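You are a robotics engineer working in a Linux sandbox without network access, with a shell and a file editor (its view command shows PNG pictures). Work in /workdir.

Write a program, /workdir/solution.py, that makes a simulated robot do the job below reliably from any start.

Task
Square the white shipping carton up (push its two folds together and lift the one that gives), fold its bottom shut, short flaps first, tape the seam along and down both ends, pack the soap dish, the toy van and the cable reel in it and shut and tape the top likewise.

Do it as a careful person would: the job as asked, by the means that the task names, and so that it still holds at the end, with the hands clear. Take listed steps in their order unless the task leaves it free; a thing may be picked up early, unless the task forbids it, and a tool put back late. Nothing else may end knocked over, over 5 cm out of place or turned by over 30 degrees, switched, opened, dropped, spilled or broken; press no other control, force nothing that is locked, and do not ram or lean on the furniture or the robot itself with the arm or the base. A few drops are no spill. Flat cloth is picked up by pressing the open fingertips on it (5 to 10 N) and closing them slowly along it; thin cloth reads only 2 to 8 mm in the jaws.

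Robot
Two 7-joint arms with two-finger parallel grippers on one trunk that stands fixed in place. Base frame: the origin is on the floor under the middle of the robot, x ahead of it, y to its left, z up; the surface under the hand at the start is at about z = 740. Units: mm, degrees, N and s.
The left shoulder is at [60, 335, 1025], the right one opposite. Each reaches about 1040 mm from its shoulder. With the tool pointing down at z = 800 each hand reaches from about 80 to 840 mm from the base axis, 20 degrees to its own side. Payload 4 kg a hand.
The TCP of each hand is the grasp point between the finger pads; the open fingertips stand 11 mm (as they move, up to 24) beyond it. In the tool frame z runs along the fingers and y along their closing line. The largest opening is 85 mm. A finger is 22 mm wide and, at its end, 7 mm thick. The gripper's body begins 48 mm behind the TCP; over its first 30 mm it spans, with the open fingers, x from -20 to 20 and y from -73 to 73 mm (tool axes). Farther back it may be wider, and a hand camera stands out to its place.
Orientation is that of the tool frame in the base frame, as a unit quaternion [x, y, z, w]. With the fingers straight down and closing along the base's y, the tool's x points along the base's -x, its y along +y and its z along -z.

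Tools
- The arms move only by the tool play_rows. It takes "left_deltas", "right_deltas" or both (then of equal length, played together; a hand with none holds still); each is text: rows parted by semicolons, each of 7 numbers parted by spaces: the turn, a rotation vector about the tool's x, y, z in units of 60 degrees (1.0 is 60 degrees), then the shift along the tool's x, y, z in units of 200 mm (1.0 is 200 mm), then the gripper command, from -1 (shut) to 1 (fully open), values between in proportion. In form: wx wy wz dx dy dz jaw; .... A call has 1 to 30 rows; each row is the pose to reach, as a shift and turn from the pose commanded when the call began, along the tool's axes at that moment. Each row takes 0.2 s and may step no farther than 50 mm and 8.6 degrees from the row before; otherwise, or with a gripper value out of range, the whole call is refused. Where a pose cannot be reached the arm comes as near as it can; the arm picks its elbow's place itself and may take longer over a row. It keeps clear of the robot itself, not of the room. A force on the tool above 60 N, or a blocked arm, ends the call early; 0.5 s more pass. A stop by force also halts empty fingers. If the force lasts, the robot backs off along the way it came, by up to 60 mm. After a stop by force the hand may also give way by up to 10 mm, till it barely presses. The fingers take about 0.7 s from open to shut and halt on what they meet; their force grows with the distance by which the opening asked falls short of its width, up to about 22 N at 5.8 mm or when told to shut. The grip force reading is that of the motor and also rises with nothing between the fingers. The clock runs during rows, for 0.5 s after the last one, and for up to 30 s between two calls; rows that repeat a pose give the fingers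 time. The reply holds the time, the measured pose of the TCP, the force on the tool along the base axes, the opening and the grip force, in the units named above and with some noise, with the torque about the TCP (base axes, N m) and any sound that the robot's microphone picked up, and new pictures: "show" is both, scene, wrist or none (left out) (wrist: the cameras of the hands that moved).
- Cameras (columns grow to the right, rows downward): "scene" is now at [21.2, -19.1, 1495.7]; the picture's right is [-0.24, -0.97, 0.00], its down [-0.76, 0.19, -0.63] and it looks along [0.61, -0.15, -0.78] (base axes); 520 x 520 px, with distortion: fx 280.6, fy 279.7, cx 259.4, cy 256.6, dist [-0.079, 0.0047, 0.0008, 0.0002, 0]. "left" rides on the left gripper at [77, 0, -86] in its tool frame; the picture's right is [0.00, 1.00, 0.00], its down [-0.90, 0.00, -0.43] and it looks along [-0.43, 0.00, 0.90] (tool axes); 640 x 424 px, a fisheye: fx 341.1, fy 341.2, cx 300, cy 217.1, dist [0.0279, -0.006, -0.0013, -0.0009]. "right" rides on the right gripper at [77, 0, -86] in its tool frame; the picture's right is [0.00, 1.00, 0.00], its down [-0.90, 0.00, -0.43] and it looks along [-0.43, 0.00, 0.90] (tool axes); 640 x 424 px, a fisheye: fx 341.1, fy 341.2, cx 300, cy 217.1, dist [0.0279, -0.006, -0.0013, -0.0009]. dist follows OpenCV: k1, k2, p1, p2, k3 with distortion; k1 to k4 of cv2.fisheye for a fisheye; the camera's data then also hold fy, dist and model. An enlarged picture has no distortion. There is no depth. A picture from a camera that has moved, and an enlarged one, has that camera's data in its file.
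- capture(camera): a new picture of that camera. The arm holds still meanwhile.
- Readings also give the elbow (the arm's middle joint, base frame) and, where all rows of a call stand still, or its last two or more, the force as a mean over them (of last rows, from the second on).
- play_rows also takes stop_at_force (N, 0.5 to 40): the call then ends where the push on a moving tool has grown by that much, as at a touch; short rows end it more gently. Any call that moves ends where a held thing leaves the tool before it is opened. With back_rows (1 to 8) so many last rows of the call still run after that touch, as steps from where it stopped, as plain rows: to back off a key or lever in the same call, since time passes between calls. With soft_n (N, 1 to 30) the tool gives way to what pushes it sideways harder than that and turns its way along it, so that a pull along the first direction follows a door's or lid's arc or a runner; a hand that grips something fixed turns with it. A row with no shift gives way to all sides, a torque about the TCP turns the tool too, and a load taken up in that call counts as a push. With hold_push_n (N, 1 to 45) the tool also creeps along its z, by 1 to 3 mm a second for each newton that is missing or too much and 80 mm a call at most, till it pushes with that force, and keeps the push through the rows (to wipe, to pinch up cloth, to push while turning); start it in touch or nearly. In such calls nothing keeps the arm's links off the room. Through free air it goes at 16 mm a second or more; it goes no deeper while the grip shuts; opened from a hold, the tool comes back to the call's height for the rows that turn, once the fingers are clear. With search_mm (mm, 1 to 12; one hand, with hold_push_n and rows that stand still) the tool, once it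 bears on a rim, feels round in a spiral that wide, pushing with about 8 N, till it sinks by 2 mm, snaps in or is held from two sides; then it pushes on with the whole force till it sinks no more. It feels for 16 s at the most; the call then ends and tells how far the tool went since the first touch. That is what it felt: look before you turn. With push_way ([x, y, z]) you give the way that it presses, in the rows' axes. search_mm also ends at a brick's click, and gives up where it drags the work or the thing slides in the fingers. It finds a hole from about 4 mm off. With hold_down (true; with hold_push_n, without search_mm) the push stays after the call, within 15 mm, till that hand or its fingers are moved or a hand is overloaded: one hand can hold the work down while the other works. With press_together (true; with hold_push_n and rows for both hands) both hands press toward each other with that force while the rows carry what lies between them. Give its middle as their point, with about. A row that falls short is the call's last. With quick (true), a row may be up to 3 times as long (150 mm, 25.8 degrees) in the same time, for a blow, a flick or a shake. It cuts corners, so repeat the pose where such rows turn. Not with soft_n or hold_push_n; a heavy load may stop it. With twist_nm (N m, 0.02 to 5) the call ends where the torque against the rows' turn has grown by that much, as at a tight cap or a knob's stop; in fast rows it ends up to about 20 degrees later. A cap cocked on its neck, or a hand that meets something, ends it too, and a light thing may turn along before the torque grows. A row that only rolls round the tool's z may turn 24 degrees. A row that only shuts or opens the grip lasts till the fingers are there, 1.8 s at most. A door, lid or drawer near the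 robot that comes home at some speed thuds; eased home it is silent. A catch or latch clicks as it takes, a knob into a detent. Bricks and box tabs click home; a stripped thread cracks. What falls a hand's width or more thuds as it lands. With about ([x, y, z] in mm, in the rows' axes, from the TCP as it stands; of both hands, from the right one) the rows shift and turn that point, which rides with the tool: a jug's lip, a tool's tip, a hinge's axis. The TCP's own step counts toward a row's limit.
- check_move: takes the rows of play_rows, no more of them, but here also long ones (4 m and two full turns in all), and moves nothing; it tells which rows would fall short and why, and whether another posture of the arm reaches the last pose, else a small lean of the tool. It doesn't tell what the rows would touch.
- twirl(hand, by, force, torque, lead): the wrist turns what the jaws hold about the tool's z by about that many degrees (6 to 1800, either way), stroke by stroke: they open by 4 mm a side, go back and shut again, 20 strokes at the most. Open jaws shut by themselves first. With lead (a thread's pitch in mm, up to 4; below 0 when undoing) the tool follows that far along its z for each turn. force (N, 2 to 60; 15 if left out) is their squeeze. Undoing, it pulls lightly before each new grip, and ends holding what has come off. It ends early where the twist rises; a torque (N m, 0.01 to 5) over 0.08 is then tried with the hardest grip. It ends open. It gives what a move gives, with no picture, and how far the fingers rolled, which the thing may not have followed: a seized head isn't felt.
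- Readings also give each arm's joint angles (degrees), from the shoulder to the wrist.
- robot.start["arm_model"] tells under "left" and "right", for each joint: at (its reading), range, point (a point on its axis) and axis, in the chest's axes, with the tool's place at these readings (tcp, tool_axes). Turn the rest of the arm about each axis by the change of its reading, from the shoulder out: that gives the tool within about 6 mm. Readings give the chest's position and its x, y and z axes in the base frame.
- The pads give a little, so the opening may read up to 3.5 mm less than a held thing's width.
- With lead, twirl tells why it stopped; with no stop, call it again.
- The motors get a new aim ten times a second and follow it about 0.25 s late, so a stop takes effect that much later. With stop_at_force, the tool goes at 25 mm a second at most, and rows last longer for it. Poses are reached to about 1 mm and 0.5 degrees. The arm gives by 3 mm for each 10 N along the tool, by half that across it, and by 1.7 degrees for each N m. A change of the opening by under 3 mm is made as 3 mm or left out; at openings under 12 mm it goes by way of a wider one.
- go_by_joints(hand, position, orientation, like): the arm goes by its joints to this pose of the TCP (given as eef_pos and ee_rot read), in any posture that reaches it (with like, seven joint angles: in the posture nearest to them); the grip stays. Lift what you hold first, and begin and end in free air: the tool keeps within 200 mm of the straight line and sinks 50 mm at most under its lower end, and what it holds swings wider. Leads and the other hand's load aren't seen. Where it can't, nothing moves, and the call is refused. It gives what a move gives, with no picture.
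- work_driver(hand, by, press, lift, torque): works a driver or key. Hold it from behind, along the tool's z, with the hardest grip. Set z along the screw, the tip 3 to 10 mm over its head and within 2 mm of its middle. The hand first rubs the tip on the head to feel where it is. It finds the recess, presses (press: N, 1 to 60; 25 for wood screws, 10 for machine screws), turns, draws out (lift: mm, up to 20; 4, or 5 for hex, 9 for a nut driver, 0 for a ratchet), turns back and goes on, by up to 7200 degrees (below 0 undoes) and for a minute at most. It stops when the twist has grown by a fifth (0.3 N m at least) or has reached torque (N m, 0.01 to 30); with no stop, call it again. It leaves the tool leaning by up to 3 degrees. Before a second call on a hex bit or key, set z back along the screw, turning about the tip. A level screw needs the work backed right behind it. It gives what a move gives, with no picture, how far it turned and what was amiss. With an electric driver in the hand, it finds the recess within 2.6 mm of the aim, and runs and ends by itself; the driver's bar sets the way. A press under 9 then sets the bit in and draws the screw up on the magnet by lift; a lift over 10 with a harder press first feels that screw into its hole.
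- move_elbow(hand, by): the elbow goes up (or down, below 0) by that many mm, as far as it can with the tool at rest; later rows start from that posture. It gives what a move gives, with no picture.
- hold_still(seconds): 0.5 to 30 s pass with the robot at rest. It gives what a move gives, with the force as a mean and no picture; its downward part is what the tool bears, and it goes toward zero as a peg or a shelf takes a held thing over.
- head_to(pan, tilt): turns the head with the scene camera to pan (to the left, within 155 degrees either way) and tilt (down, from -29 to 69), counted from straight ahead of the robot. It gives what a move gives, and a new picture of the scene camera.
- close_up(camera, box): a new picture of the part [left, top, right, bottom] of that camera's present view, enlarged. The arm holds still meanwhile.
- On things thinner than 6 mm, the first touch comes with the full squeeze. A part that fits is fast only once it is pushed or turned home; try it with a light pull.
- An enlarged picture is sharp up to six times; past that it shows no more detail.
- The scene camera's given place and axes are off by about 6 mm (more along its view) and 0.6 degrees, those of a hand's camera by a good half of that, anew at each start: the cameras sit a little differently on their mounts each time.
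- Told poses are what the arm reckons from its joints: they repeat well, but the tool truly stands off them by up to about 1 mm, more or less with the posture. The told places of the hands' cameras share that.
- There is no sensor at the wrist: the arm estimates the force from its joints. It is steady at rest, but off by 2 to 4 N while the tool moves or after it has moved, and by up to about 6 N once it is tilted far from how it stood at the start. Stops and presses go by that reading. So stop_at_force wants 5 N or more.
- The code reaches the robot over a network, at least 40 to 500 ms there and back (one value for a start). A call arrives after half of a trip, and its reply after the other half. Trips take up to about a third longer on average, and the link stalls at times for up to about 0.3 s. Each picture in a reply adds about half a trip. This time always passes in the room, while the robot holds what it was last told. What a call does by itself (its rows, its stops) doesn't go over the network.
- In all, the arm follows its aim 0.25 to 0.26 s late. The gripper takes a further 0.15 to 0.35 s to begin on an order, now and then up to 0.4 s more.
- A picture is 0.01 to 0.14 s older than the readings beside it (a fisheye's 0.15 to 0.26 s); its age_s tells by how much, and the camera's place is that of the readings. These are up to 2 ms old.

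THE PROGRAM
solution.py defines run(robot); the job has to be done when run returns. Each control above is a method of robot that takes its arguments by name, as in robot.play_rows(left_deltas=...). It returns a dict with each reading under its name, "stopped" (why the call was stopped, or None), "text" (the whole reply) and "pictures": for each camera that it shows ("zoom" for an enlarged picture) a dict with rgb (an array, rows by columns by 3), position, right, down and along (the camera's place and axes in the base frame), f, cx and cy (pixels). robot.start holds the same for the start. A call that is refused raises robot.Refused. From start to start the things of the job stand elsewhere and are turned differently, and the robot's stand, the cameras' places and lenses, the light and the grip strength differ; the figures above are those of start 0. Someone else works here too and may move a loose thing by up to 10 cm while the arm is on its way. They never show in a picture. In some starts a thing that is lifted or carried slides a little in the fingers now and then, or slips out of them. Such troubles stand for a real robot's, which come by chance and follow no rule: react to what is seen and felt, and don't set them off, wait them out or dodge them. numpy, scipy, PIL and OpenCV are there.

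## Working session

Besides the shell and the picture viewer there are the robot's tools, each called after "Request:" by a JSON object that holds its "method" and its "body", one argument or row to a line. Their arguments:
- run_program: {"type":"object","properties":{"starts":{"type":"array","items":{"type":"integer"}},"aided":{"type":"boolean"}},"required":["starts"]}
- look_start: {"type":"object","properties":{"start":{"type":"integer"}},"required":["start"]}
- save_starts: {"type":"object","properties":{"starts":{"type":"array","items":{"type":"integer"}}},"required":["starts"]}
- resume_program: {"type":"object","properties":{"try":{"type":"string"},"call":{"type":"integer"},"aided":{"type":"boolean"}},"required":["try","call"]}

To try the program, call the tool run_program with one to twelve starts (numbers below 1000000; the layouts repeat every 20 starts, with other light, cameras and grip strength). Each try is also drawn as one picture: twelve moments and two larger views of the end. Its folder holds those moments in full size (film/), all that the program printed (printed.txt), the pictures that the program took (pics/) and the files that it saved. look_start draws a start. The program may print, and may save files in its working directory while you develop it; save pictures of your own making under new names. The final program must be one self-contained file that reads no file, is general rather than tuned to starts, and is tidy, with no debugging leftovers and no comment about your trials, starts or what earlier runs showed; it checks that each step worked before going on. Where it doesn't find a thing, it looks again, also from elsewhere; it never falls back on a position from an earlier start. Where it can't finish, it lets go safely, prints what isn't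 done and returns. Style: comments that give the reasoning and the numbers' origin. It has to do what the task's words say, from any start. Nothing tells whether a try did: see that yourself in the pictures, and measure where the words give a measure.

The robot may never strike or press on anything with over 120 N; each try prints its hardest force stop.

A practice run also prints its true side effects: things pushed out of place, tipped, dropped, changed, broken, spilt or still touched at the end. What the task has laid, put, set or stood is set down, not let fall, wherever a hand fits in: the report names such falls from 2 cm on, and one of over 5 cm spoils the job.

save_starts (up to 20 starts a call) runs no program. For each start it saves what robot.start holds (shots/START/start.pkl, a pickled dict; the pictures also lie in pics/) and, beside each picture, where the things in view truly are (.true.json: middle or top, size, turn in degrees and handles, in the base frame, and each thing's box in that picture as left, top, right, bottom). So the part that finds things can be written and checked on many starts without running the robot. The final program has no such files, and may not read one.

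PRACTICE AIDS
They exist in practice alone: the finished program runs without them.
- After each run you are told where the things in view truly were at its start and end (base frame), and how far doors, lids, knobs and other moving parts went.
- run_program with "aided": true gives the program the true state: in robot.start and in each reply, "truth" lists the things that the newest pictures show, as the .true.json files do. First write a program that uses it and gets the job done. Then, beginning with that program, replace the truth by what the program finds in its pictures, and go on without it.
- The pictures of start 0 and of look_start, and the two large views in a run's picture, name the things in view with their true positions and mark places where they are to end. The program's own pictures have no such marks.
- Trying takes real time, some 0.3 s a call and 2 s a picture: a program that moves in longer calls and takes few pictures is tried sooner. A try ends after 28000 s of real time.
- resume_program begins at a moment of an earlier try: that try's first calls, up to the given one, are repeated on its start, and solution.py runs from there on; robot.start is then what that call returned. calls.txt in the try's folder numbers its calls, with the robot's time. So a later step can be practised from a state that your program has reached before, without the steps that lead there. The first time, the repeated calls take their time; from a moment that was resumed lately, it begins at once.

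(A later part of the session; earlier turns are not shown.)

```bash
cd /workdir && cat src/i_job.py && cat dev/build.sh && ls dev && cat dev/e19.py
```

```text
# ---------------------------------------------------------------- the job

class Job:
    def __init__(self, robot):
        self.hands = Hands(robot)
        self.scene = Scene(self.hands)
        self.carton = Carton(self.hands, self.scene)
        self.gun = TapeGun(self.hands, self.scene, self.carton)
        self.packer = Packer(self.hands, self.scene, self.carton)
        self.berths = {}

    def survey(self):
        """Finds the things, and bare table to work on."""
        def seen_or_found(thing, guess):
            place = locate([view], thing, guess, 280)
            return self.scene.find(thing, guess) if place is None else place

        # The guesses only centre the search: the gun is on the left, the goods on the right.
        flat = self.carton.place = self.scene.find(self.carton.shape, vec(420, 150, 90, 2))
        view, = self.hands.look("scene")
        self.gun.home = seen_or_found(GUN, vec(460, 420, 0))
        self.packer.places = {thing: seen_or_found(thing, vec(500, -250, 0)) for thing in PACKING}
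        # Turning needs the wrists 260 mm from the shoulders, and the carton square to them.
        x, y = free_spot(view, flat, (455, 105), (455, 465), range(55, 136, 10), (80, 130, 150))
        self.berths["square"] = vec(x, y, 90)
        # For taping it stands aslant. Straighter, the gun's handle would meet the right arm;
        # more aslant, the left wrist would meet its shoulder. The gun needs room behind.
        x, y = free_spot(view, flat, (410, 60), range(390, 451, 10), range(40, 131, 10),
                         (100, 200, 120))
        self.berths["aslant"] = vec(x, y, np.interp(y, (60, 130), (42, 49)))

    def steps(self):
        """Each step's name, the berth at which the carton stands for it, and its action."""
        def shut_and_tape(end):
            return [(f"fold the short {end} flaps", "square", carton.fold_short_flaps),
                    (f"fold the long {end} flaps", "aslant", carton.shut_long_flaps),
                    (f"tape the {end}", "aslant", self.gun.tape)]

        carton, turn = self.carton, self.carton.quarter_turn
        return [("find the things", None, self.survey),
                ("square the carton", None, carton.square),
                ("stand it bottom up", "square", partial(turn, Box(OPEN, 0, 0), away=True)),
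                *shut_and_tape("bottom"),
                ("lay it down", "square", partial(turn, Lying(SHUT), away=False)),
                ("stand it top up", "square", partial(turn, Box(SHUT, 0, 0), away=False)),
                ("spread the top flaps", "square", carton.spread_long_flaps),
                *((f"pack the {thing.name}", "square", partial(self.packer.pack, thing))
                  for thing in PACKING),
                *shut_and_tape("top"),
                ("take the hands away", None, partial(self.hands.park, *HANDS))]

    def clear_up(self):
        """After a mishap: frees the hands, puts back what they still hold, and parks them."""
        hands, self.carton.berth = self.hands, None
        hands.laden = {hand for hand in hands.laden if hands.grip(hand, 0) > 10}
        hands.retreat()
        if "right" in hands.laden:
            self.packer.put_back()
        hands.park("right")
        if "left" in hands.laden:
            self.gun.put_back()
        hands.park("left")
        if not self.gun.at_home:
            GunRescue(hands, self.scene).bring_to(self.gun.home)
            self.gun.at_home = True

    def attempt(self, berth, action):
        """Tries a step up to eight times. Returns whether it worked."""
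        for failures in range(8):
            try:
                if failures:
                    self.clear_up()
                if berth:
                    self.carton.bring_to(self.berths[berth])
                action()
                return True
            except Trouble as trouble:
                print(f"Trouble: {trouble}")
        return False


def run(robot):
    job = Job(robot)
    steps = job.steps()
    for number, (_, berth, action) in enumerate(steps):
        if not job.attempt(berth, action):
            with suppress(Trouble):
                job.clear_up()
            print("Not done: " + "; ".join(name for name, _, _ in steps[number:]) + ".")
            return
    print("The carton is packed, and shut and taped at both ends.")
#!/bin/bash
# build.sh [final] | build.sh [extra python lines...]
cd /workdir; cat src/?_*.py > /tmp/final.py
if [ "$1" = final ]; then cp /tmp/final.py solution.py; else cat /tmp/final.py dev/hooks.py > solution.py; for l in "$@"; do if [ -f "$l" ]; then cat "$l"; else echo "$l"; fi >> solution.py; done; fi
python3 -m py_compile solution.py && wc -l /tmp/final.py
build.sh
dropped.py
dropped2.py
e1.py
e10.py
e11.py
e12.py
e13.py
e14.py
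e15.py
e16.py
e17.py
e18.py
e19.py
e2.py
e3.py
e4.py
e5.py
e6.py
e7.py
e8.py
e9.py
fg.py
hooks.py
lay.py
lib0.py
lib1.py
mk.sh
mock.py
mont.py
raw.py
res.py
sub.py
tapes.py
util.py
vis.py
import sys; sys.path.insert(0,'/workdir/dev')
import glob,pickle,re,lib0
src=open('/workdir/dev/mock.py').read().split("class Mock")[0]; exec(src)
st=pickle.load(open('/workdir/shots/1/start.pkl','rb')); arm=lib0.Arm(st,'left')
h=Hands.__new__(Hands); h.robot=type('R',(),{'start':st}); h.readings=st; h.aim={'left':Pose(0,0,0)}
Q=[(116,-45,86,91,4,49,21),(118,-30,106,88,-23,58,42),(122,-33,114,98,150,-48,-125),(-45,25,-43,98,132,-54,-111),(119,-66,69,100,42,53,-8),(13,18,37,103,110,-78,-95),(10,20,30,85,-66,83,68)]
LE=[]
for n in range(20):
    T={**truth(n+20),**truth(n)}; l=T.get('carton leaflet')
    if l: LE.append((n,l))
def clear(p,R,q):
    Rg=R@hand_on_gun(38)[1].T; G=gunpts(p-Rg@SEATED_AT,Rg); pts=arm.fk(q)[2]
    A=seg(pts[1],pts[3],48,10)+seg(pts[3],pts[5],44,8); al=G+hand(p,R,22)+A; m=(999,0)
    for n,l in LE:
        d=heading(l['yaw']); nn=np.cross(Z,d); nn*=-np.sign(nn[0]); c=vec(*l['centre'][:2],740)
        m=min(m,(round(min(quad(al,c-d*210+nn*96*k,d*420,-nn*96*k+Z*265) for k in(1,-1))),n))
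    return 'low %.0f'%(min(g[2]-g[3] for g in G)-740),'leaf',m,'com',p+Rg@(vec(38,9.5,0)-SEATED_AT),'ymin %.0f'%min(g[1]-g[3] for g in G),'wr %.0f'%np.linalg.norm(p-R[:,2]*310-SHOULDER['left'])
if __name__=='__main__':
  print([(n,np.round(l['centre'][:2]),l['yaw']) for n,l in LE])
  spot=vec(450,470,1020); goal=vec(*eval(sys.argv[1]))
  for q in [Q[int(k)] for k in sys.argv[2]]:
    q=vec(*q); p,R,_,_=arm.fk(q); a=Pose(p,R,0); f,n=between(a,a._replace(position=spot),100)
    for k in range(n):
        t=f((k+1)/n); q,err=arm.ik(t.position,t.axes,q)
    print('start',q,*clear(t.position,t.axes,q))
    count=int(abs(q-goal).max()/12)+1; bend=0
    for j in np.linspace(q,goal,count+1)[1:]:
        bend=bend+h.bend_toward('left',j+bend,spot); P=h.pose_from('left',j+bend)
        print('   ',j+bend,P.position,P.axes[:,2]*10,*clear(P.position,P.axes,j+bend))
```

```bash
cd /workdir && cat src/e_scene.py && sed -n 1,173p src/b_things.py && cat src/a_geom.py
```

```text
# ---------------------------------------------------------------- keeping track of things

class Scene:
    """Finds things, and checks before each grasp that they are still where they were."""

    def __init__(self, hands):
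        self.hands = hands
        self.views = []         # from the hands, at the last approach

    def overview(self, pan=5):
        self.hands.park(*(hand for hand in HANDS if hand not in self.hands.laden))
        self.hands.call("head_to", pan=pan, tilt=58)
        return self.hands.look("scene")

    def find(self, thing, guess, reach=280):
        """Looks with the head: ahead, to either side, and then together with the hands."""
        for pan in (5, 30, -25):
            place = locate(self.overview(pan), thing, guess, reach)
            if place is not None:
                return place
        hand = "left" if guess[1] > 0 else "right"
        if hand not in self.hands.laden:
            self.hands.travel(looking_at(hand, *guess[:2]))
            place = locate(self.hands.look(hand), thing, guess, reach)
        if place is None:
            raise Trouble(f"the {thing.name} is not to be seen")
        return place

    def approach(self, thing, place, stance):
        """Brings hands to stance(place), and returns the place that their cameras show.
        If the thing has been moved meanwhile, the hands follow it. Glare can wash out half
        of its outline; once the head has seen it there too, the rest will do."""
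        enough = thing.enough
        for _ in range(5):
            poses = stance(place)
            self.hands.travel(poses)
            self.views = self.hands.look(*poses)
            seen, share = fit(self.views, thing, place, 120)
            if share <= enough:
                place, enough = self.find(thing, place, 150), thing.enough / 2
            elif np.linalg.norm(seen[:2] - place[:2]) < 25:
                return seen
            else:
                place = seen
        raise Trouble(f"the {thing.name} does not stay in one place")


def clutter(view, flat_place, points):
    """Which points of the table are taken by anything but the flat carton."""
    origin, along, across = table_frame(flat_place)
    on_carton = ((abs((points - origin) @ along + SIDE) < END + SIDE + 12)
                 & (abs((points - origin) @ across) < OPEN + 12))
    return ~on_carton & ~(view.sample("wood", points) > 0.5)


def free_spot(view, flat_place, wanted, xs, ys, room):
    """Of the spots at xs and ys, the one next to the wanted one that has bare table
    round it. Room is (to the front, to the back, to either side)."""
    spots = block(xs, ys, (TABLE,))
    patch = block(range(-room[0], room[1] + 1, 10), range(-room[2], room[2] + 1, 10), (0,))
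    taken = clutter(view, flat_place, spots[:, None] + patch).mean(axis=1)
    return spots[np.argmin(3000 * taken + np.linalg.norm(spots[:, :2] - wanted, axis=1)), :2]


# ---------------------------------------------------------------- the things

def block(xs, ys, zs):
    return np.array([(x, y, z) for x in xs for y in ys for z in zs], float)


def drum(x, y, radius, zs):
    return np.array([vec(x, y, z) + radius * heading(a) for a in range(0, 360, 30) for z in zs])


class Thing:
    """A coloured shape: convex solids in a frame that stands on the table."""

    spacing = 14        # between the outline's probes
    enough = 0.45       # share of the outline that has to lie on an edge

    def __init__(self, name, colour, shape, turns=range(-24, 25, 6)):
        self.name, self.colour, self.shape = name, colour, shape
        self.turns = turns

    def variants(self, guess):
        """The places at a guessed spot that a search begins with."""
        return [vec(*guess[:2], guess[2] + turn, *guess[3:]) for turn in self.turns]

    def solids(self, place):
        origin, along, across = table_frame(place)
        return [origin + solid @ [along, across, Z] for solid in self.shape]

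    def layers(self, place):
        """The outlines to look for, each as a colour and its solids."""
        return [(self.colour, self.solids(place))]


class Fingers(Thing):
    """A hand's open fingers: the pads and their backs. Their place is a shift in tool axes,
    counted from where their dark outline shows to a camera that sits as told."""

    spacing = 4

    def __init__(self, hand):
        parts = (((-9, 12), (42.5, 49.5), (-27, 9.2)), ((-5.5, 8.5), (49.5, 55), (-27, 0.7)))
        super().__init__("fingers", "dark",
                         [block(*part) * (1, side, 1) for part in parts for side in (-1, 1)])
        self.hand = hand

    def solids(self, place):
        return [self.hand.position + (solid + place) @ self.hand.axes.T for solid in self.shape]


# The carton measures 200 x 140 x 100, in 4 mm card, with 70 mm flaps. From its centre:
END, SIDE = 102.0, 72.0                 # the middle of an end wall and of a long wall
CARD = 1.5                              # from there to the card's face
SHORT_HINGE, LONG_HINGE = 47.5, 51.5    # the creases of the short and of the long flaps
FLAP = 70.0
SHUT, OPEN = LONG_HINGE + 2, LONG_HINGE + FLAP      # a shut end, the rim of an open one
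# From close by, much of its outline shows against the white leaflet, so less of it must do.


class Tube(Thing):
    """The carton before it is square: it lies on a long wall, with its flaps out.

    Its place is that of this wall, headed along it toward the left fold. The place's
    fourth number is the angle in that fold: 2 when flat, 90 when square.
    """

    spacing, enough = 25, 0.3
    centre = SIDE + CARD

    def __init__(self):
        super().__init__("carton", "white", None)

    def variants(self, guess):
        return [vec(*guess[:2], guess[2] + turn, angle)
                for turn in self.turns for angle in (2, 25, 45, 65, 80, 90)]

    def solids(self, place):
        c, s = cos_sin(place[3])
        rise = vec(-2 * SIDE * c, 0, 2 * SIDE * s)
        wall = block((-100, END), (-OPEN, OPEN), (1, 4))
        self.shape = [np.vstack([wall, wall + rise])]
        return super().solids(place)


class Lying(Thing):
    """The square carton on a long wall. Its bottom end, open or shut, faces the robot."""

    spacing, enough = 25, 0.3
    centre = SIDE + CARD    # above the table

    def __init__(self, bottom):
        super().__init__("carton", "white", [
            block((-END - CARD, END + CARD), (-OPEN, bottom), (0, 2 * self.centre))])


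class Box(Thing):
    """The standing carton: the height of its centre, and how far the short and the
    long flaps of its upper end are folded in (0 is upright, 90 shut)."""

    spacing, enough = 20, 0.3

    def __init__(self, centre, short, long):
        self.centre, self.short, self.long = centre, short, long
        shape = [block((-END - CARD, END + CARD), (-SIDE - CARD, SIDE + CARD),
                       (0, centre + LONG_HINGE))]
        for out, span, half, hinge, angle in ((X, Y * SIDE, END, SHORT_HINGE, short),
                                              (Y, X * END, SIDE, LONG_HINGE, long)):
            c, s = cos_sin(angle)
            shape += [np.array([side * out * (half - r * s) + Z * (centre + hinge + r * c) + corner
                                for r in (0, FLAP) for corner in (-span, span)])
                      for side in (-1, 1) if angle < 90]
        super().__init__("carton", "white", shape)


# The gun lies on its side. Its frame is at the middle of its bounding box, 29 mm up,
# with x from the handle to the roller. Its handle and the roll's hub are blue.
GUN_HALF = 29
GUN = Thing("tape gun", "blue", [block((-153, -26), (-27, -7), (17, 41)),
                                 drum(38, 9.5, 37, (52, 54))], range(0, 360, 8))
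GUN.enough = 0.65       # lying the wrong way up, it still has half of that outline
ROLL, ROLL_RADIUS = vec(38, 9.5, 0), 53


class FallenGun(Thing):
    """The gun as it may lie after a fall: its handle, its roll of tape and the hub.

    Its place is that of the roll's middle, and goes on with how far the nose points up and
    how far the gun is turned about its length. At 0 the hub is up, at 180 the side plate.
    At 90 either way it stands on the roll's rim, and only then can it rock.
    """

    enough = 0.4        # from straight above, the roll's side is as pale as the table

    def __init__(self):
        super().__init__(GUN.name, None, None)

    def variants(self, guess):
        if len(guess) > 3:      # the head, looking aslant, has told the attitude
            return super().variants(guess)
        return [vec(*guess[:2], turn, *attitude) for turn in range(0, 360, 4)
                for attitude in ((0, 0), (0, 180), (0, 90), (20, -90), (35, -90))]

    @staticmethod
    def turned(place):
        return 90 * round(place[4] / 90)

    def points(self, points, place):
        origin, along, across = table_frame(place)
        turned = self.turned(place)
        height, pitch = (ROLL_RADIUS, place[3]) if turned % 180 else (GUN_HALF, 3.5 * turned / 180)
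        axes = np.column_stack([along, across, Z]) @ turn_by(-pitch * Y) @ turn_by(turned * X)
        return origin + Z * height + (points - ROLL) @ axes.T

    def layers(self, place):
        handle, hub = (solid - GUN_HALF * Z for solid in GUN.shape)
        roll = drum(*ROLL[:2], ROLL_RADIUS, (-24, 24))
        if self.turned(place) == 180:   # the plate hides the handle's root and half of the roll
            handle[:, 0] = np.minimum(handle[:, 0], -34)
            hub, roll = (np.maximum(solid * (1, 1, -1), (-99, 17, -99)) for solid in (hub, roll))
        parts = [("blue", handle), ("orange", roll), ("blue", hub)]
        return [(colour, [self.points(solid, place)])
                for colour, solid in parts[:2 if self.turned(place) % 180 else 3]]


# The goods lie on a board, and are headed along their length.
BOARD = 9
DISH = Thing("soap dish", "teal", [block((-44, 44), (-26, 26), (BOARD + 2, BOARD + 22))],
             range(0, 180, 15))
VAN = Thing("toy van", "red", [np.vstack([block((-38, 38), (-16, 16), (BOARD + 6, BOARD + 22)),
                                          block((-30, 30), (-16, 16), (BOARD + 36,))])],
            range(0, 180, 15))
REEL = Thing("cable reel", "yellow", [drum(0, 0, 24.5, (BOARD, BOARD + 30))], (0,))


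"""Square up a flat carton, shut and tape its bottom, pack it, shut and tape its top.

Units are mm, degrees, N and s, in the base frame. A thing's place on the table is
(x, y, heading). The carton is headed along its seams, toward the left hand's end.
"""
import re
from collections import namedtuple
from contextlib import suppress
from functools import partial
from itertools import product

import cv2
import numpy as np
from scipy.spatial.transform import Rotation

X, Y, Z = np.eye(3)
HANDS = ("left", "right")
TABLE = 740.0       # nominal height; where a millimetre counts it is felt for


class Trouble(Exception):
    """A step did not work."""


class OutOfReach(Trouble):
    """An arm fell short of a pose."""


# ---------------------------------------------------------------- geometry

def vec(*parts):
    return np.array(parts, float)


def unit(v):
    return v / np.linalg.norm(v, axis=-1, keepdims=True)


def cos_sin(degrees):
    return np.cos(np.radians(degrees)), np.sin(np.radians(degrees))


def wrap(degrees, period=360):
    return (degrees + period / 2) % period - period / 2


def heading(degrees):
    return vec(*cos_sin(degrees), 0)


def heading_of(v):
    return np.degrees(np.arctan2(v[1], v[0]))


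def turn_by(rotation_vector):
    return Rotation.from_rotvec(np.radians(rotation_vector)).as_matrix()


def turn_of(matrix):
    return np.degrees(Rotation.from_matrix(matrix).as_rotvec())


def tool_axes(z, x):
    """Tool frame with the fingers along z and the camera's side toward x."""
    z = unit(z)
    x = unit(x - z * (x @ z))
    return np.column_stack([x, np.cross(z, x), z])


def table_frame(place):
    """Origin on the table, the heading, and the direction to its left."""
    return vec(place[0], place[1], TABLE), heading(place[2]), heading(place[2] + 90)
```

```bash
cd /workdir && cat dev/hooks.py dev/dropped2.py dev/res.py dev/sub.py && cat dev/tapes.py && ls tries 2>/dev/null | tail -15; ls
```

```text
# ================= DEV HOOKS =================
import pickle, base64, time, traceback, sys
np.set_printoptions(precision=1, suppress=True, linewidth=200)
LOG = open('log.txt', 'a')
TRUTH = {}
def log(*a):
    print(*a, file=LOG); LOG.flush()
def say(*a):
    print(*a); log(*a)
def f0(v): return '[' + ' '.join('%.0f' % x for x in v) + ']'
def f1(v): return '[' + ' '.join('%.1f' % x for x in v) + ']'
_call = Hands.call
NCALL = [0]; HH = []
def call(self, control, **a):
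    if not HH: HH.append(self)
    r = _call(self, control, **a); NCALL[0] += 1
    t = r.get('truth')
    if t:
        for th in (t['things'] if isinstance(t, dict) else t): TRUTH[th['name'].replace('white shipping carton ', '')] = th
    extra = [l for l in r['text'].split('\n') if not l.startswith(('time', 'left_', 'right_', 'chest', 'head')) and 'joints allow' not in l and 'stops so far' not in l and 'picture' not in l]
    if extra and control != 'capture': log('   TEXT', NCALL[0], ' / '.join(extra)[:260])
    if control == 'go_by_joints': h = a['hand']; log(NCALL[0], 't%.0f' % r['time'], 'JOINTS', h, f0(self.read(h, 'eef_pos')), f0(self.read(h, 'joint angles')))
    return r
Hands.call = call
_go = Hands.go
def go(self, *s, **o):
    who = sys._getframe(1).f_code.co_name
    try: return _go(self, *s, **o)
    finally:
        used = [h for h in HANDS if any(h in x for x in s if isinstance(x, dict))]
        log(NCALL[0], 't%.0f' % self.readings['time'], who, *('| %s p%s e%s F%s M%s w%.0f q%s' % (h[0].upper(), f0(self.read(h, 'eef_pos')), f1(self.held_back(h)), f1(self.read(h, 'force')), f1(self.read(h, 'moment')), self.read(h, 'grip_width'), f0(self.read(h, 'joint angles'))) for h in used))
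Hands.go = go
def true_place(thing):
    if isinstance(thing, HeldGun):
        t = TRUTH.get('blue tape gun'); log('  GUN', t and {k: t[k] for k in ('centre', 'yaw', 'tilt', 'handles') if k in t}, 'model centre', f1(thing.points(vec(0, 0, 0), 38)), f1(thing.points(vec(0, 0, 0), 0))); return None
    if isinstance(thing, FallenGun):
        t = TRUTH.get('blue tape gun'); log('  GUN', t and {k: t[k] for k in ('centre', 'yaw', 'tilt', 'handles') if k in t}); return None
    if thing.name == 'carton':
        i = TRUTH.get('inside')
        if not i: return None
        yaw = i['yaw'] + 180; top = vec(*i['top'])
        if isinstance(thing, (Tube, Lying)):
            return vec(*(top + 45 * heading(yaw - 90))[:2], wrap(yaw), TRUTH.get('left wall', {}).get('now', 0))
        yaw = wrap(yaw - 70, 180) + 70; th = TRUTH.get('left wall', {}).get('now', 90)
        return vec(*(top - 72 * cos_sin(th)[0] * heading(yaw))[:2], yaw)
    t = TRUTH.get('blue tape gun' if thing is GUN else thing.name)
    return vec(*t['centre'][:2], t['yaw']) if t else None
def shape_key(s): return ('Tube',) if isinstance(s, Tube) else ('Lying', s.shape[0][:, 1].max()) if isinstance(s, Lying) else ('Box', s.centre, s.short, s.long) if isinstance(s, Box) else (s.name,)
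_fit = fit; NLOC = [0]
def fit(views, thing, guess, reach):
    place, share = _fit(views, thing, guess, reach); t = true_place(thing); NLOC[0] += 1
    log('  LOC', NLOC[0], *shape_key(thing), len(views), 'guess', f0(guess), 'seen', f1(place), '%.2f' % share, *(('err', f1(place[:len(t)] - t[:len(place)])) if t is not None else ()))
    pickle.dump(dict(pics=[{**v.camera, 'position': v.eye} for v in views], thing=shape_key(thing), guess=guess, reach=reach, true=t, truth=dict(TRUTH)), open('loc%03d.pkl' % NLOC[0], 'wb'))
    return place, share
_init = Trouble.__init__
def tinit(self, *a):
    _init(self, *a); log('!! TROUBLE', NCALL[0], *(f'{f.name}:{f.lineno}' for f in traceback.extract_stack()[-5:-1] if f.name != 'call'), str(a[0])[:250])
Trouble.__init__ = tinit
def state(job):
    c = job.carton
    return dict(cal=job.hands.camera_error, aim={h: tuple(p) for h, p in job.hands.aim.items()}, laden=job.hands.laden, place=c.place, shape=shape_key(c.shape), home=job.gun.home, berths=job.berths, berth=next((k for k, b in job.berths.items() if b is c.berth), None), goods={t.name: p for t, p in job.packer.places.items()})
def restore(job, d):
    job.hands.aim = {h: Pose(*p) for h, p in d['aim'].items()}; job.hands.laden = d['laden']; job.carton.place = d['place']
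    job.carton.shape = globals()[d['shape'][0]](*d['shape'][1:]); job.gun.home = d['home']; job.berths = d['berths']; job.carton.berth = job.berths.get(d.get('berth'))
    job.packer.places = {t: d['goods'][t.name] for t in PACKING if t.name in d['goods']}
def summary(job):
    if not TRUTH: return ''
    TRUTH.clear(); job.hands.call('capture', camera='scene'); o = ''
    for k, t in sorted(TRUTH.items()):
        if 'now' in t and abs(t['now']) > 3 and k not in ('right wall', 'back wall'): o += '%s=%.0f ' % (''.join(w[0] for w in k.split()), t['now'])
    t = true_place(job.carton.shape)
    if t is not None and job.carton.place is not None: o += 'err' + f0(job.carton.place[:3] - t[:3])
    return o
ARM = {'left': {'at': [3.31, 17.16, -31.73, 79.21, 8.97, 86.14, 145.47], 'range': [[-175.0, 175.0], [-126.0, 126.0], [-175.0, 175.0], [2.0, 145.0], [-175.0, 175.0], [-117.0, 117.0], [-175.0, 175.0]], 'point': [[60.0, 330.0, -128.4], [60.3, 335.4, 0.0], [122.6, 338.1, 201.0], [181.1, 329.3, 403.0], [348.9, 206.3, 389.9], [436.0, 146.3, 382.8], [435.8, 146.3, 215.3]], 'axis': [[0.0, 0.0, -1.0], [0.0577, 0.9983, 0.0], [0.2945, -0.017, 0.9555], [0.5508, 0.8201, -0.1551], [0.8223, -0.565, -0.0676], [0.5664, 0.8242, 0.0004], [-0.0001, 0.0006, -1.0]], 'slides': [False, False, False, False, False, False, False], 'tcp': [435.8, 146.4, 73.3], 'tool_axes': [[-1.0, -0.0005, 0.0001], [-0.0005, 1.0, 0.0006], [-0.0001, 0.0006, -1.0]]}, 'right': {'at': [-42.15, 23.64, -87.69, 83.18, 23.79, 95.23, 137.07], 'range': [[-175.0, 175.0], [-126.0, 126.0], [-175.0, 175.0], [2.0, 145.0], [-175.0, 175.0], [-117.0, 117.0], [-175.0, 175.0]], 'point': [[60.0, -330.0, -128.4], [56.4, -334.0, 0.0], [114.6, -395.3, 192.7], [173.0, -447.8, 388.0], [320.7, -302.2, 409.9], [397.7, -230.1, 419.7], [397.9, -230.0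, 252.3]], 'axis': [[0.0, 0.0, 1.0], [0.6711, 0.7414, 0.0], [-0.2972, 0.2691, -0.9161], [-0.6516, 0.6442, 0.4006], [-0.7283, -0.679, -0.0928], [-0.6818, 0.7315, -0.0011], [-0.002, -0.0004, 1.0]], 'slides': [False, False, False, False, False, False, False], 'tcp': [398.2, -229.9, 110.2], 'tool_axes': [[-1.0, -0.001, -0.002], [-0.001, 1.0, 0.0004], [0.002, 0.0004, -1.0]]}}
def run(robot):
    if RESUME:
        robot.start.setdefault('arm_model', ARM); d = pickle.loads(base64.b64decode(RESUME))[1]; Hands.calibrate = lambda s, h: d.get('cal', {}).get(h, vec(0, 0, 0))
    job = Job(robot); log('CAL', job.hands.camera_error); steps = job.steps(); first = 0
    if RESUME:
        first, d = pickle.loads(base64.b64decode(RESUME)); restore(job, d)
    if CUSTOM: steps = CUSTOM(job, steps)
    for number, (name, berth, step) in enumerate(steps):
        if number < first: continue
        if number >= STOP: break
        log('==', number, name)
        try: bad = not job.attempt(berth, step)
        except Exception: bad = 'python'; say(traceback.format_exc()[-600:])
        if bad:
            say('FAIL', number, name); log(summary(job))
            with suppress(Trouble): job.clear_up()
            return
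        s = summary(job); log('-- done', number, 'call', NCALL[0], 't%.0f' % job.hands.readings['time'], s)
        pickle.dump((number + 1, state(job), job.hands.readings['time']), open('state%02d.pkl' % (number + 1), 'wb'))
    say('END t%.0f' % job.hands.readings['time'])
RESUME = None; STOP = 99; CUSTOM = None
def CUSTOM(job, steps):
    h = job.hands
    for hand in HANDS: h.resync(hand)
    h.aim['left'] = h.aim['left']._replace(opening=0); h.laden = {'left'}; job.gun.at_home = False
    tape, n = job.gun.tape, [0]
    def f():
        n[0] += 1
        if n[0] == 1: raise Trouble('dropped')
        tape()
    return [(a, b, f if 'tape' in a else c) for a, b, c in steps]
import sys,pickle,base64,glob
run=glob.glob(f'/workdir/runs/{sys.argv[1]}')[0]; n=int(sys.argv[2])
d=pickle.load(open(f'{run}/state{n:02d}.pkl','rb'))
print('RESUME=%r'%base64.b64encode(pickle.dumps(d[:2])).decode()); print(d[2],file=sys.stderr)
def sub(f,*pairs):
    import glob
    p=glob.glob('/workdir/src/'+f+'*')[0]; s=open(p).read()
    for a,b in zip(pairs[::2],pairs[1::2]):
        assert s.count(a)>=1,(f,a); s=s.replace(a,b)
    open(p,'w').write(s)
"""tapes.py RUN -> the is_taped views of each start (bottom L,R, top L,R), from loc pkls"""
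import sys,glob,pickle
from PIL import Image, ImageDraw
rows=[]
for r in sorted(glob.glob(f'/workdir/runs/{sys.argv[1]}*')):
    last={}
    for f in sorted(glob.glob(r+'/loc*.pkl')):
        d=pickle.load(open(f,'rb')); k=d['thing']
        if k[0]=='Box' and k[2:]==(90,90) and len(d['pics'])==2 and (k[1]<100 or k[1] not in last): last[k[1]]=d['pics']
    rows.append((r.split('/')[-1],[p['rgb'] for k in sorted(last,reverse=True) for p in last[k]]))
w,h=200,170; W=Image.new('RGB',(8*w,h*((len(rows)+1)//2)))
for n,(name,ps) in enumerate(rows):
    for k,p in enumerate(ps):
        im=Image.fromarray(p).crop((130,70,470,360)).resize((w-2,h-2)); ImageDraw.Draw(im).text((2,2),name,fill=(255,0,255)); W.paste(im,((n%2*4+k)*w,n//2*h))
W.save('/tmp/m.png')
__pycache__
dev
pics
runs
shots
solution.py
src
start0
```

```bash
cd /workdir && python3 dev/tapes.py 053 && cp -r src /tmp/src_053 && cat src/f_carton.py
```

```text
# ---------------------------------------------------------------- the carton

class Carton:
    """Squares, moves, turns and folds the carton, and knows its shape and its place."""

    def __init__(self, hands, scene):
        self.hands, self.scene = hands, scene
        self.shape, self.place = Tube(), None
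        self.berth = None       # where it is to stand for the present step
        self.offsets = []       # where along its folds it has been pushed while flat

    def frame(self, place=None):
        """The centre, the way to the left hand's end, and the way to the near long wall."""
        origin, along, across = table_frame(self.place if place is None else place)
        return origin + Z * self.shape.centre, along, across

    def is_at(self, place, mm, degrees):
        off = self.place[:3] - place[:3]
        return np.linalg.norm(off[:2]) < mm and abs(off[2]) < degrees

    def approach(self, stance):
        """A place that the hands have set is truer than a picture, unless that is far off.
        Away from its berth there may be no room to work on the carton."""
        seen = self.scene.approach(self.shape, self.place, stance)
        if not self.is_at(seen, 7, 4):
            self.place = seen
        if self.berth is not None and not self.is_at(self.berth, 25, 8):
            raise Trouble("the carton has been moved")

    # ------------------------------------------------------------ squaring

    def fold_poses(self, place, offset, angle, squeeze, left_tilt=9, slide=0, floor=(0, 0)):
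        """Shut fingers with a pad's corner in the groove of each fold.

        The groove is 3.3 mm above the table. The left fold stays there while the right
        one swings about the far edge of the lower wall. The squeeze is the overtravel of
        each hand along the diagonal; slide moves the whole carton to the right.
        """
        origin, along, across = table_frame(place)
        origin = origin + across * offset - along * slide
        c, s = cos_sin(angle)
        left = origin + along * 100 + Z * 3.3
        right = origin - along * (100 + 140 * c) + Z * (3.3 + 140 * s)
        # A leaning pad stands on its outer corner, which lifts the inner one.
        lift = max(0, 2 * PAD * cos_sin(left_tilt)[1] - 3)
        return {"left": tips_at(left - along * squeeze + Z * (lift + floor[0]),
                                leaning(along, left_tilt, along), edge=-1),
                "right": tips_at(right + unit(left - right) * squeeze + Z * floor[1],
                                 leaning(-along, 20, -along), edge=-1)}

    def best_offset(self):
        """Where along the folds to push. The board may lie close to the right fold, and the
        left one close under the shoulder. Where the carton stayed flat is a poor choice too."""
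        def drawback(offset):
            left = self.fold_poses(self.place, offset, 2, -14)["left"]
            return (clutter(view, self.place, beside[None] + across * offset).sum()
                    + strain("left", left, 260) + 40 * self.offsets.count(offset))

        view, = self.hands.look("scene")
        origin, along, across = table_frame(self.place)
        beside = origin + block(range(-295, -254, 5), range(-25, 26, 5), (0,)) @ [along, across, Z]
        return min(sorted(range(-40, 41, 10), key=abs), key=drawback)

    def feel_table(self, poses):
        """How much higher than in these poses each hand finds the table."""
        hands = self.hands
        hands.go(all_moved(poses, 14 * Z))
        hands.go(all_moved(poses, -12 * Z), stop_at_force=6)
        hands.go(15, all_moved({hand: hands.aim[hand] for hand in HANDS}, -4 * Z))
        floor = [hands.pose(hand).position[2] - poses[hand].position[2] + 0.3 for hand in HANDS]
        if abs(floor[0] - floor[1]) > 3.5 or min(hands.held_back(hand)[2] for hand in HANDS) < 1:
            raise Trouble("the fingers did not come down on bare table")
        return floor

    def open_up(self):
        """Pushes the folds together and lifts the right one till the walls are upright."""
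        hands, offset = self.hands, self.best_offset()
        self.place = self.scene.approach(self.shape, self.place, lambda place: all_moved(
            self.fold_poses(place, offset, max(place[3], 2), -14), 130 * Z))
        flat = self.place[3] < 12
        start = 2 if flat else min(self.place[3], 85)

        def at(*arguments):
            return self.fold_poses(self.place, offset, *arguments, floor=floor)

        floor = (0, 0)
        if flat:
            self.offsets.append(offset)
            floor = self.feel_table(at(2, -14))
        hands.go(100, at(start, -14), 25, at(start, 0))
        # 20 mm of overtravel is about 30 N, which the first degrees need. Later 3 N do.
        for angles in ((2, 4, 8, 14, 22, 30), range(35, 91, 5)):
            hands.go(18 if angles[0] < 30 else 40, *(
                at(angle, np.interp(angle, (2, 8, 14, 22, 30, 35), (20, 21, 14, 8, 5, 3)),
                   np.interp(angle, (30, 90), (9, 21)), np.interp(angle, (30, 90), (0, 70)))
                for angle in angles if angle >= start or angle == angles[-1] > start))
        # With 3 mm of overtravel downward the right hand holds the walls up alone.
        upright = at(90, 2, 21, 70)
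        hands.go(10, {"left": upright["left"], "right": moved(upright["right"], -3 * Z)})
        _, along, _ = self.frame()
        self.place = vec(*(self.place[:2] - 70 * along[:2]), self.place[2], 90)
        clear = moved(upright["left"], 25 * along + 8 * Z)
        hands.go({"left": clear}, {"left": moved(clear, 20 * along + 170 * Z)},
                 {"left": self.on_back_wall(90, 30)}, 100, {"left": self.on_back_wall(90, 4)},
                 12, {"left": self.on_back_wall(90, -7)},
                 75, {"right": moved(upright["right"], 60 * unit(140 * Z - 200 * along))})

    def on_back_wall(self, angle, gap):
        """Half-open left fingers on the upper wall, 25 mm from the fold that was lifted."""
        origin, along, _ = table_frame(self.place)
        c, s = cos_sin(angle)
        point = origin - along * (55 + 140 * c) + Z * (6.5 + 140 * s + gap)
        return tips_at(point, leaning(along, 15, along), 50, edge=1)

    def overfold(self, start, end, dwell):
        """Drags the upper wall on to an angle, lets the creases creep, and eases it back."""
        def at(angle, gaps):
            return {"left": self.on_back_wall(angle, np.interp(angle, (100, 125), gaps))}

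        self.hands.go(40, *(at(angle, (-7, -3)) for angle in np.linspace(start, end, 12)))
        self.hands.wait(dwell)
        self.hands.go(40, *(at(angle, (2, -1)) for angle in np.linspace(end, 90, 10)),
                      150, {"left": self.on_back_wall(90, 60)})

    def square(self):
        """The creases spring back by 50 degrees. Held at their limit of 135 for some
        seconds, they come to rest at 90."""
        for dwell in (10, 20, 30, None):
            self.place = self.scene.find(self.shape, self.place, 180)
            angle = self.place[3]
            if 85 < angle < 100:
                self.shape, self.place = Lying(OPEN), self.place[:3]
                return
            if dwell and angle < 65:
                self.open_up()
                self.overfold(90, 135, dwell)
            elif dwell and angle < 90:
                self.hands.travel({"left": self.on_back_wall(angle, 25)})
                self.hands.go(25, {"left": self.on_back_wall(angle, -7)})
                self.overfold(angle, 135, dwell)
        raise Trouble(f"the walls stand at {angle:.0f} degrees")

    # ------------------------------------------------------------ moving and turning

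    def pinch_poses(self, place, gap):
        """Shut fingertips on the two end walls, above the centre of gravity."""
        centre, along, _ = self.frame(place)
        return {hand: tips_at(centre + side * along * (END + CARD + gap) + 25 * Z,
                              leaning(side * along, 18, along), edge=-side)
                for hand, side in zip(HANDS, (1, -1))}

    def squeeze(self, poses_at, gap):
        """Closes both hands on the end walls, and checks that the carton is between them."""
        self.hands.go(120, poses_at(12), 25, poses_at(gap))
        left, right = (self.hands.held_back(hand) for hand in HANDS)
        if not 3 < (left - right) @ self.frame()[1] < 22:
            raise Trouble("the hands did not meet the carton's end walls")

    def bring_to(self, berth):
        """Lifts the carton just off the table between two fingertips, and sets it there."""
        if self.berth is berth:
            return
        at, self.berth = self.pinch_poses, None
        self.approach(lambda place: all_moved(at(place, 25), 130 * Z))
        if not self.is_at(berth, 12, 4):
            self.hands.go(at(self.place, 20))
            self.squeeze(lambda gap: at(self.place, gap), -5)       # about 8 N
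            way = [all_moved(at(place, -5), 12 * Z) for place in np.linspace(self.place, berth, 9)]
            self.hands.go(30, way[0], 70, *way[1:], 25, all_moved(way[-1], -13 * Z),
                          40, at(berth, 12), 200, all_moved(at(berth, 25), 60 * Z))
            self.place = berth
        self.berth = berth

    def clamp_poses(self, place, height, roll, gap):
        """Half-open fingers on the end walls, leaning out by 50 degrees, and rolled about
        the carton's length. Their two tips make the carton follow the roll."""
        origin, along, _ = table_frame(place)
        up = turn_by(roll * along) @ Z
        point = origin + Z * height + up * 28       # keeps the hands off the table
        return {hand: tips_at(point + side * along * (END + CARD + gap),
                              tool_axes(-side * along - 0.84 * up, up), 40, edge=1)
                for hand, side in zip(HANDS, (1, -1))}

    def roll_over(self, before, after, rolls):
        """Turns the carton about its length, from one height of its centre to another."""
        def at(height, roll, gap):
            return self.clamp_poses(self.place, height, roll, gap)

        self.hands.go(at(before + 30, 10, 30), at(before + 30, rolls[0], 30),
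                      at(before, rolls[0], 25))
        self.squeeze(lambda gap: at(before, rolls[0], gap), -6)         # about 9 N
        # The carton's corners swing on a circle; the centre stays so high that they clear.
        steps = np.linspace(0, 90, 13)
        way = [at(before * cos_sin(a)[0] + after * cos_sin(a)[1] + 10, roll, -6)
               for a, roll in zip(steps, np.linspace(*rolls, len(steps)))]
        self.hands.go(40, way[0], 100, *way[1:], 25, at(after - 3, rolls[1], -6),
                      40, at(after, rolls[1], 25), 200, at(after + 60, 10, 45))

    def quarter_turn(self, after, away):
        """Turns the carton's upper side away from the robot or toward it, and looks from
        the ends whether it has come to its new shape. The wrists reach from a roll of
        -38 degrees (toward the robot) to +52."""
        def stance(place, shape):
            return all_moved(self.clamp_poses(place, shape.centre, 0, 40), 110 * Z)

        def likeness(shape):
            """Part of the wrong shape fits too, but only some centimetres aside."""
            place, share = fit(views, shape, self.place, 80)
            return share - np.linalg.norm(place[:2] - self.place[:2]) / 100

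        before = self.shape
        self.approach(lambda place: stance(place, before))
        try:
            self.roll_over(before.centre, after.centre, (-38, 52) if away else (52, -38))
        except Trouble:
            self.hands.retreat()
        self.hands.travel(stance(self.place, after), TABLE)
        views = self.hands.look(*HANDS)
        self.shape = max((before, after), key=likeness)
        if self.shape is before:
            raise Trouble("the carton did not turn")

    # ------------------------------------------------------------ flaps

    def flap_poses(self, place, short, angle, gap=0):
        """A shut fingertip on the outer face of each short or long flap. The two push
        against each other, so the light carton stays where it is."""
        centre, along, across = self.frame(place)
        if short:       # upright toward the end, to dip into the carton
            way, half, hinge, tilt = along, END, SHORT_HINGE, np.interp(angle, (60, 120), (15, 0))
        else:           # leaning toward the end, when the fingertips come close together
            way, half, hinge, tilt = across, SIDE, LONG_HINGE, np.interp(angle, (0, 60), (10, 25))
        c, s = cos_sin(angle)
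        poses = {}
        for hand, out in zip(HANDS, (way, -way)):
            point, normal = centre + out * (half - 49 * s) + Z * (hinge + 49 * c), out * c + Z * s
            camera = camera_side(hand, centre + out * half, heading_of(out))
            axes = leaning(out, tilt, heading(camera))
            stand_off = CARD + gap + abs(normal @ axes[:, :2]) @ (PAD, 7)
            poses[hand] = tips_at(point + normal * stand_off, axes)
        return poses

    def push_on_flaps(self):
        return max(np.linalg.norm(self.hands.read(hand, "force")) for hand in HANDS)

    def fold_short_flaps(self, dwell=16):
        """They spring back by 55 degrees, and have to rest flat for the long ones to
        pass over them. So they are folded far into the carton, and held there."""
        def at(angle, gap=0):
            return self.flap_poses(self.place, True, angle, gap)

        self.approach(lambda place: all_moved(self.flap_poses(place, True, 0, 30), 90 * Z))
        self.hands.go(at(0, 25), 100, *(at(angle) for angle in np.linspace(0, 152, 20)))
        self.hands.wait(dwell)
        self.hands.go(100, *(at(angle) for angle in np.linspace(152, 80, 9)), 200, at(80, 60))
        self.shape = Box(self.shape.centre, 90, self.shape.long)

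    def fold_long_flaps(self):
        """Folds them flat for a while. They rise to about 50 degrees again, which is low
        enough for one hand to press both down."""
        def at(angle, gap=0, place=None):
            return self.flap_poses(self.place if place is None else place, False, angle, gap)

        self.approach(lambda place: all_moved(at(0, 70, place), 90 * Z))
        # From outside and below the tips, so that flaps which lean outward are caught too.
        self.hands.go(all_moved(at(0, 70), -22 * Z), 120, all_moved(at(0, 5), -15 * Z),
                      *(at(angle) for angle in (0, 7, 14, 21)))
        for angle in (26, 32):
            self.hands.go(60, at(angle))
            if self.push_on_flaps() > 18:       # free flaps take 7 N
                self.hands.go(at(0, 25))
                return False
        self.hands.go(100, *(at(angle) for angle in np.linspace(37.5, 90, 8)), 10, at(90, -4))
        flat = all(1 < self.hands.held_back(hand)[2] < 7.5 for hand in HANDS)
        self.hands.wait(10)
        self.hands.go(100, *(at(angle) for angle in np.linspace(90, 37.5, 8)), 200, at(37.5, 40))
        self.shape = Box(self.shape.centre, 90, 50)
        if not flat:
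            raise Trouble("the long flaps did not both lie flat")
        return True

    def shut_long_flaps(self):
        """Where they run against the short flaps' edges, those are folded in once more."""
        for dwell in (25, 30):
            if self.fold_long_flaps():
                return
            self.fold_short_flaps(dwell)
        if not self.fold_long_flaps():
            raise Trouble("the long flaps do not pass over the short ones")

    def spread_long_flaps(self):
        """Bends them outward, because the hand with its camera is wider than the carton.
        Both cameras face the robot, away from what stands behind."""
        def at(angle, gap=0, place=None):
            centre, _, across = self.frame(place)
            c, s = cos_sin(angle)
            poses = {}
            for hand, out, tilt in zip(HANDS, (-across, across), (15 * c, 25)):
                camera = camera_side(hand, centre + out * SIDE, heading_of(across))
                axes, normal = leaning(out, tilt, heading(camera)), Z * s - out * c
                reach = np.interp(angle, (0, 40), (57, 40))     # away from the flap's tip
                point = centre + out * (SIDE + reach * s) + Z * (LONG_HINGE + reach * c)
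                stand_off = CARD + gap + abs(normal @ axes[:, :2]) @ (PAD, 7)
                poses[hand] = tips_at(point + normal * stand_off, axes)
            return poses

        self.approach(lambda place: all_moved(at(0, 0, place), 110 * Z))
        self.hands.go(all_moved(at(0, 12), 30 * Z), 80, at(0, 12),
                      *(at(angle) for angle in np.linspace(0, 80, 11)))
        self.hands.wait(2)
        self.hands.go(100, *(at(angle) for angle in np.linspace(80, 30, 7)),
                      200, all_moved(at(30), 70 * Z))
        self.shape = Box(self.shape.centre, 0, -40)
        self.hands.park("left")
```

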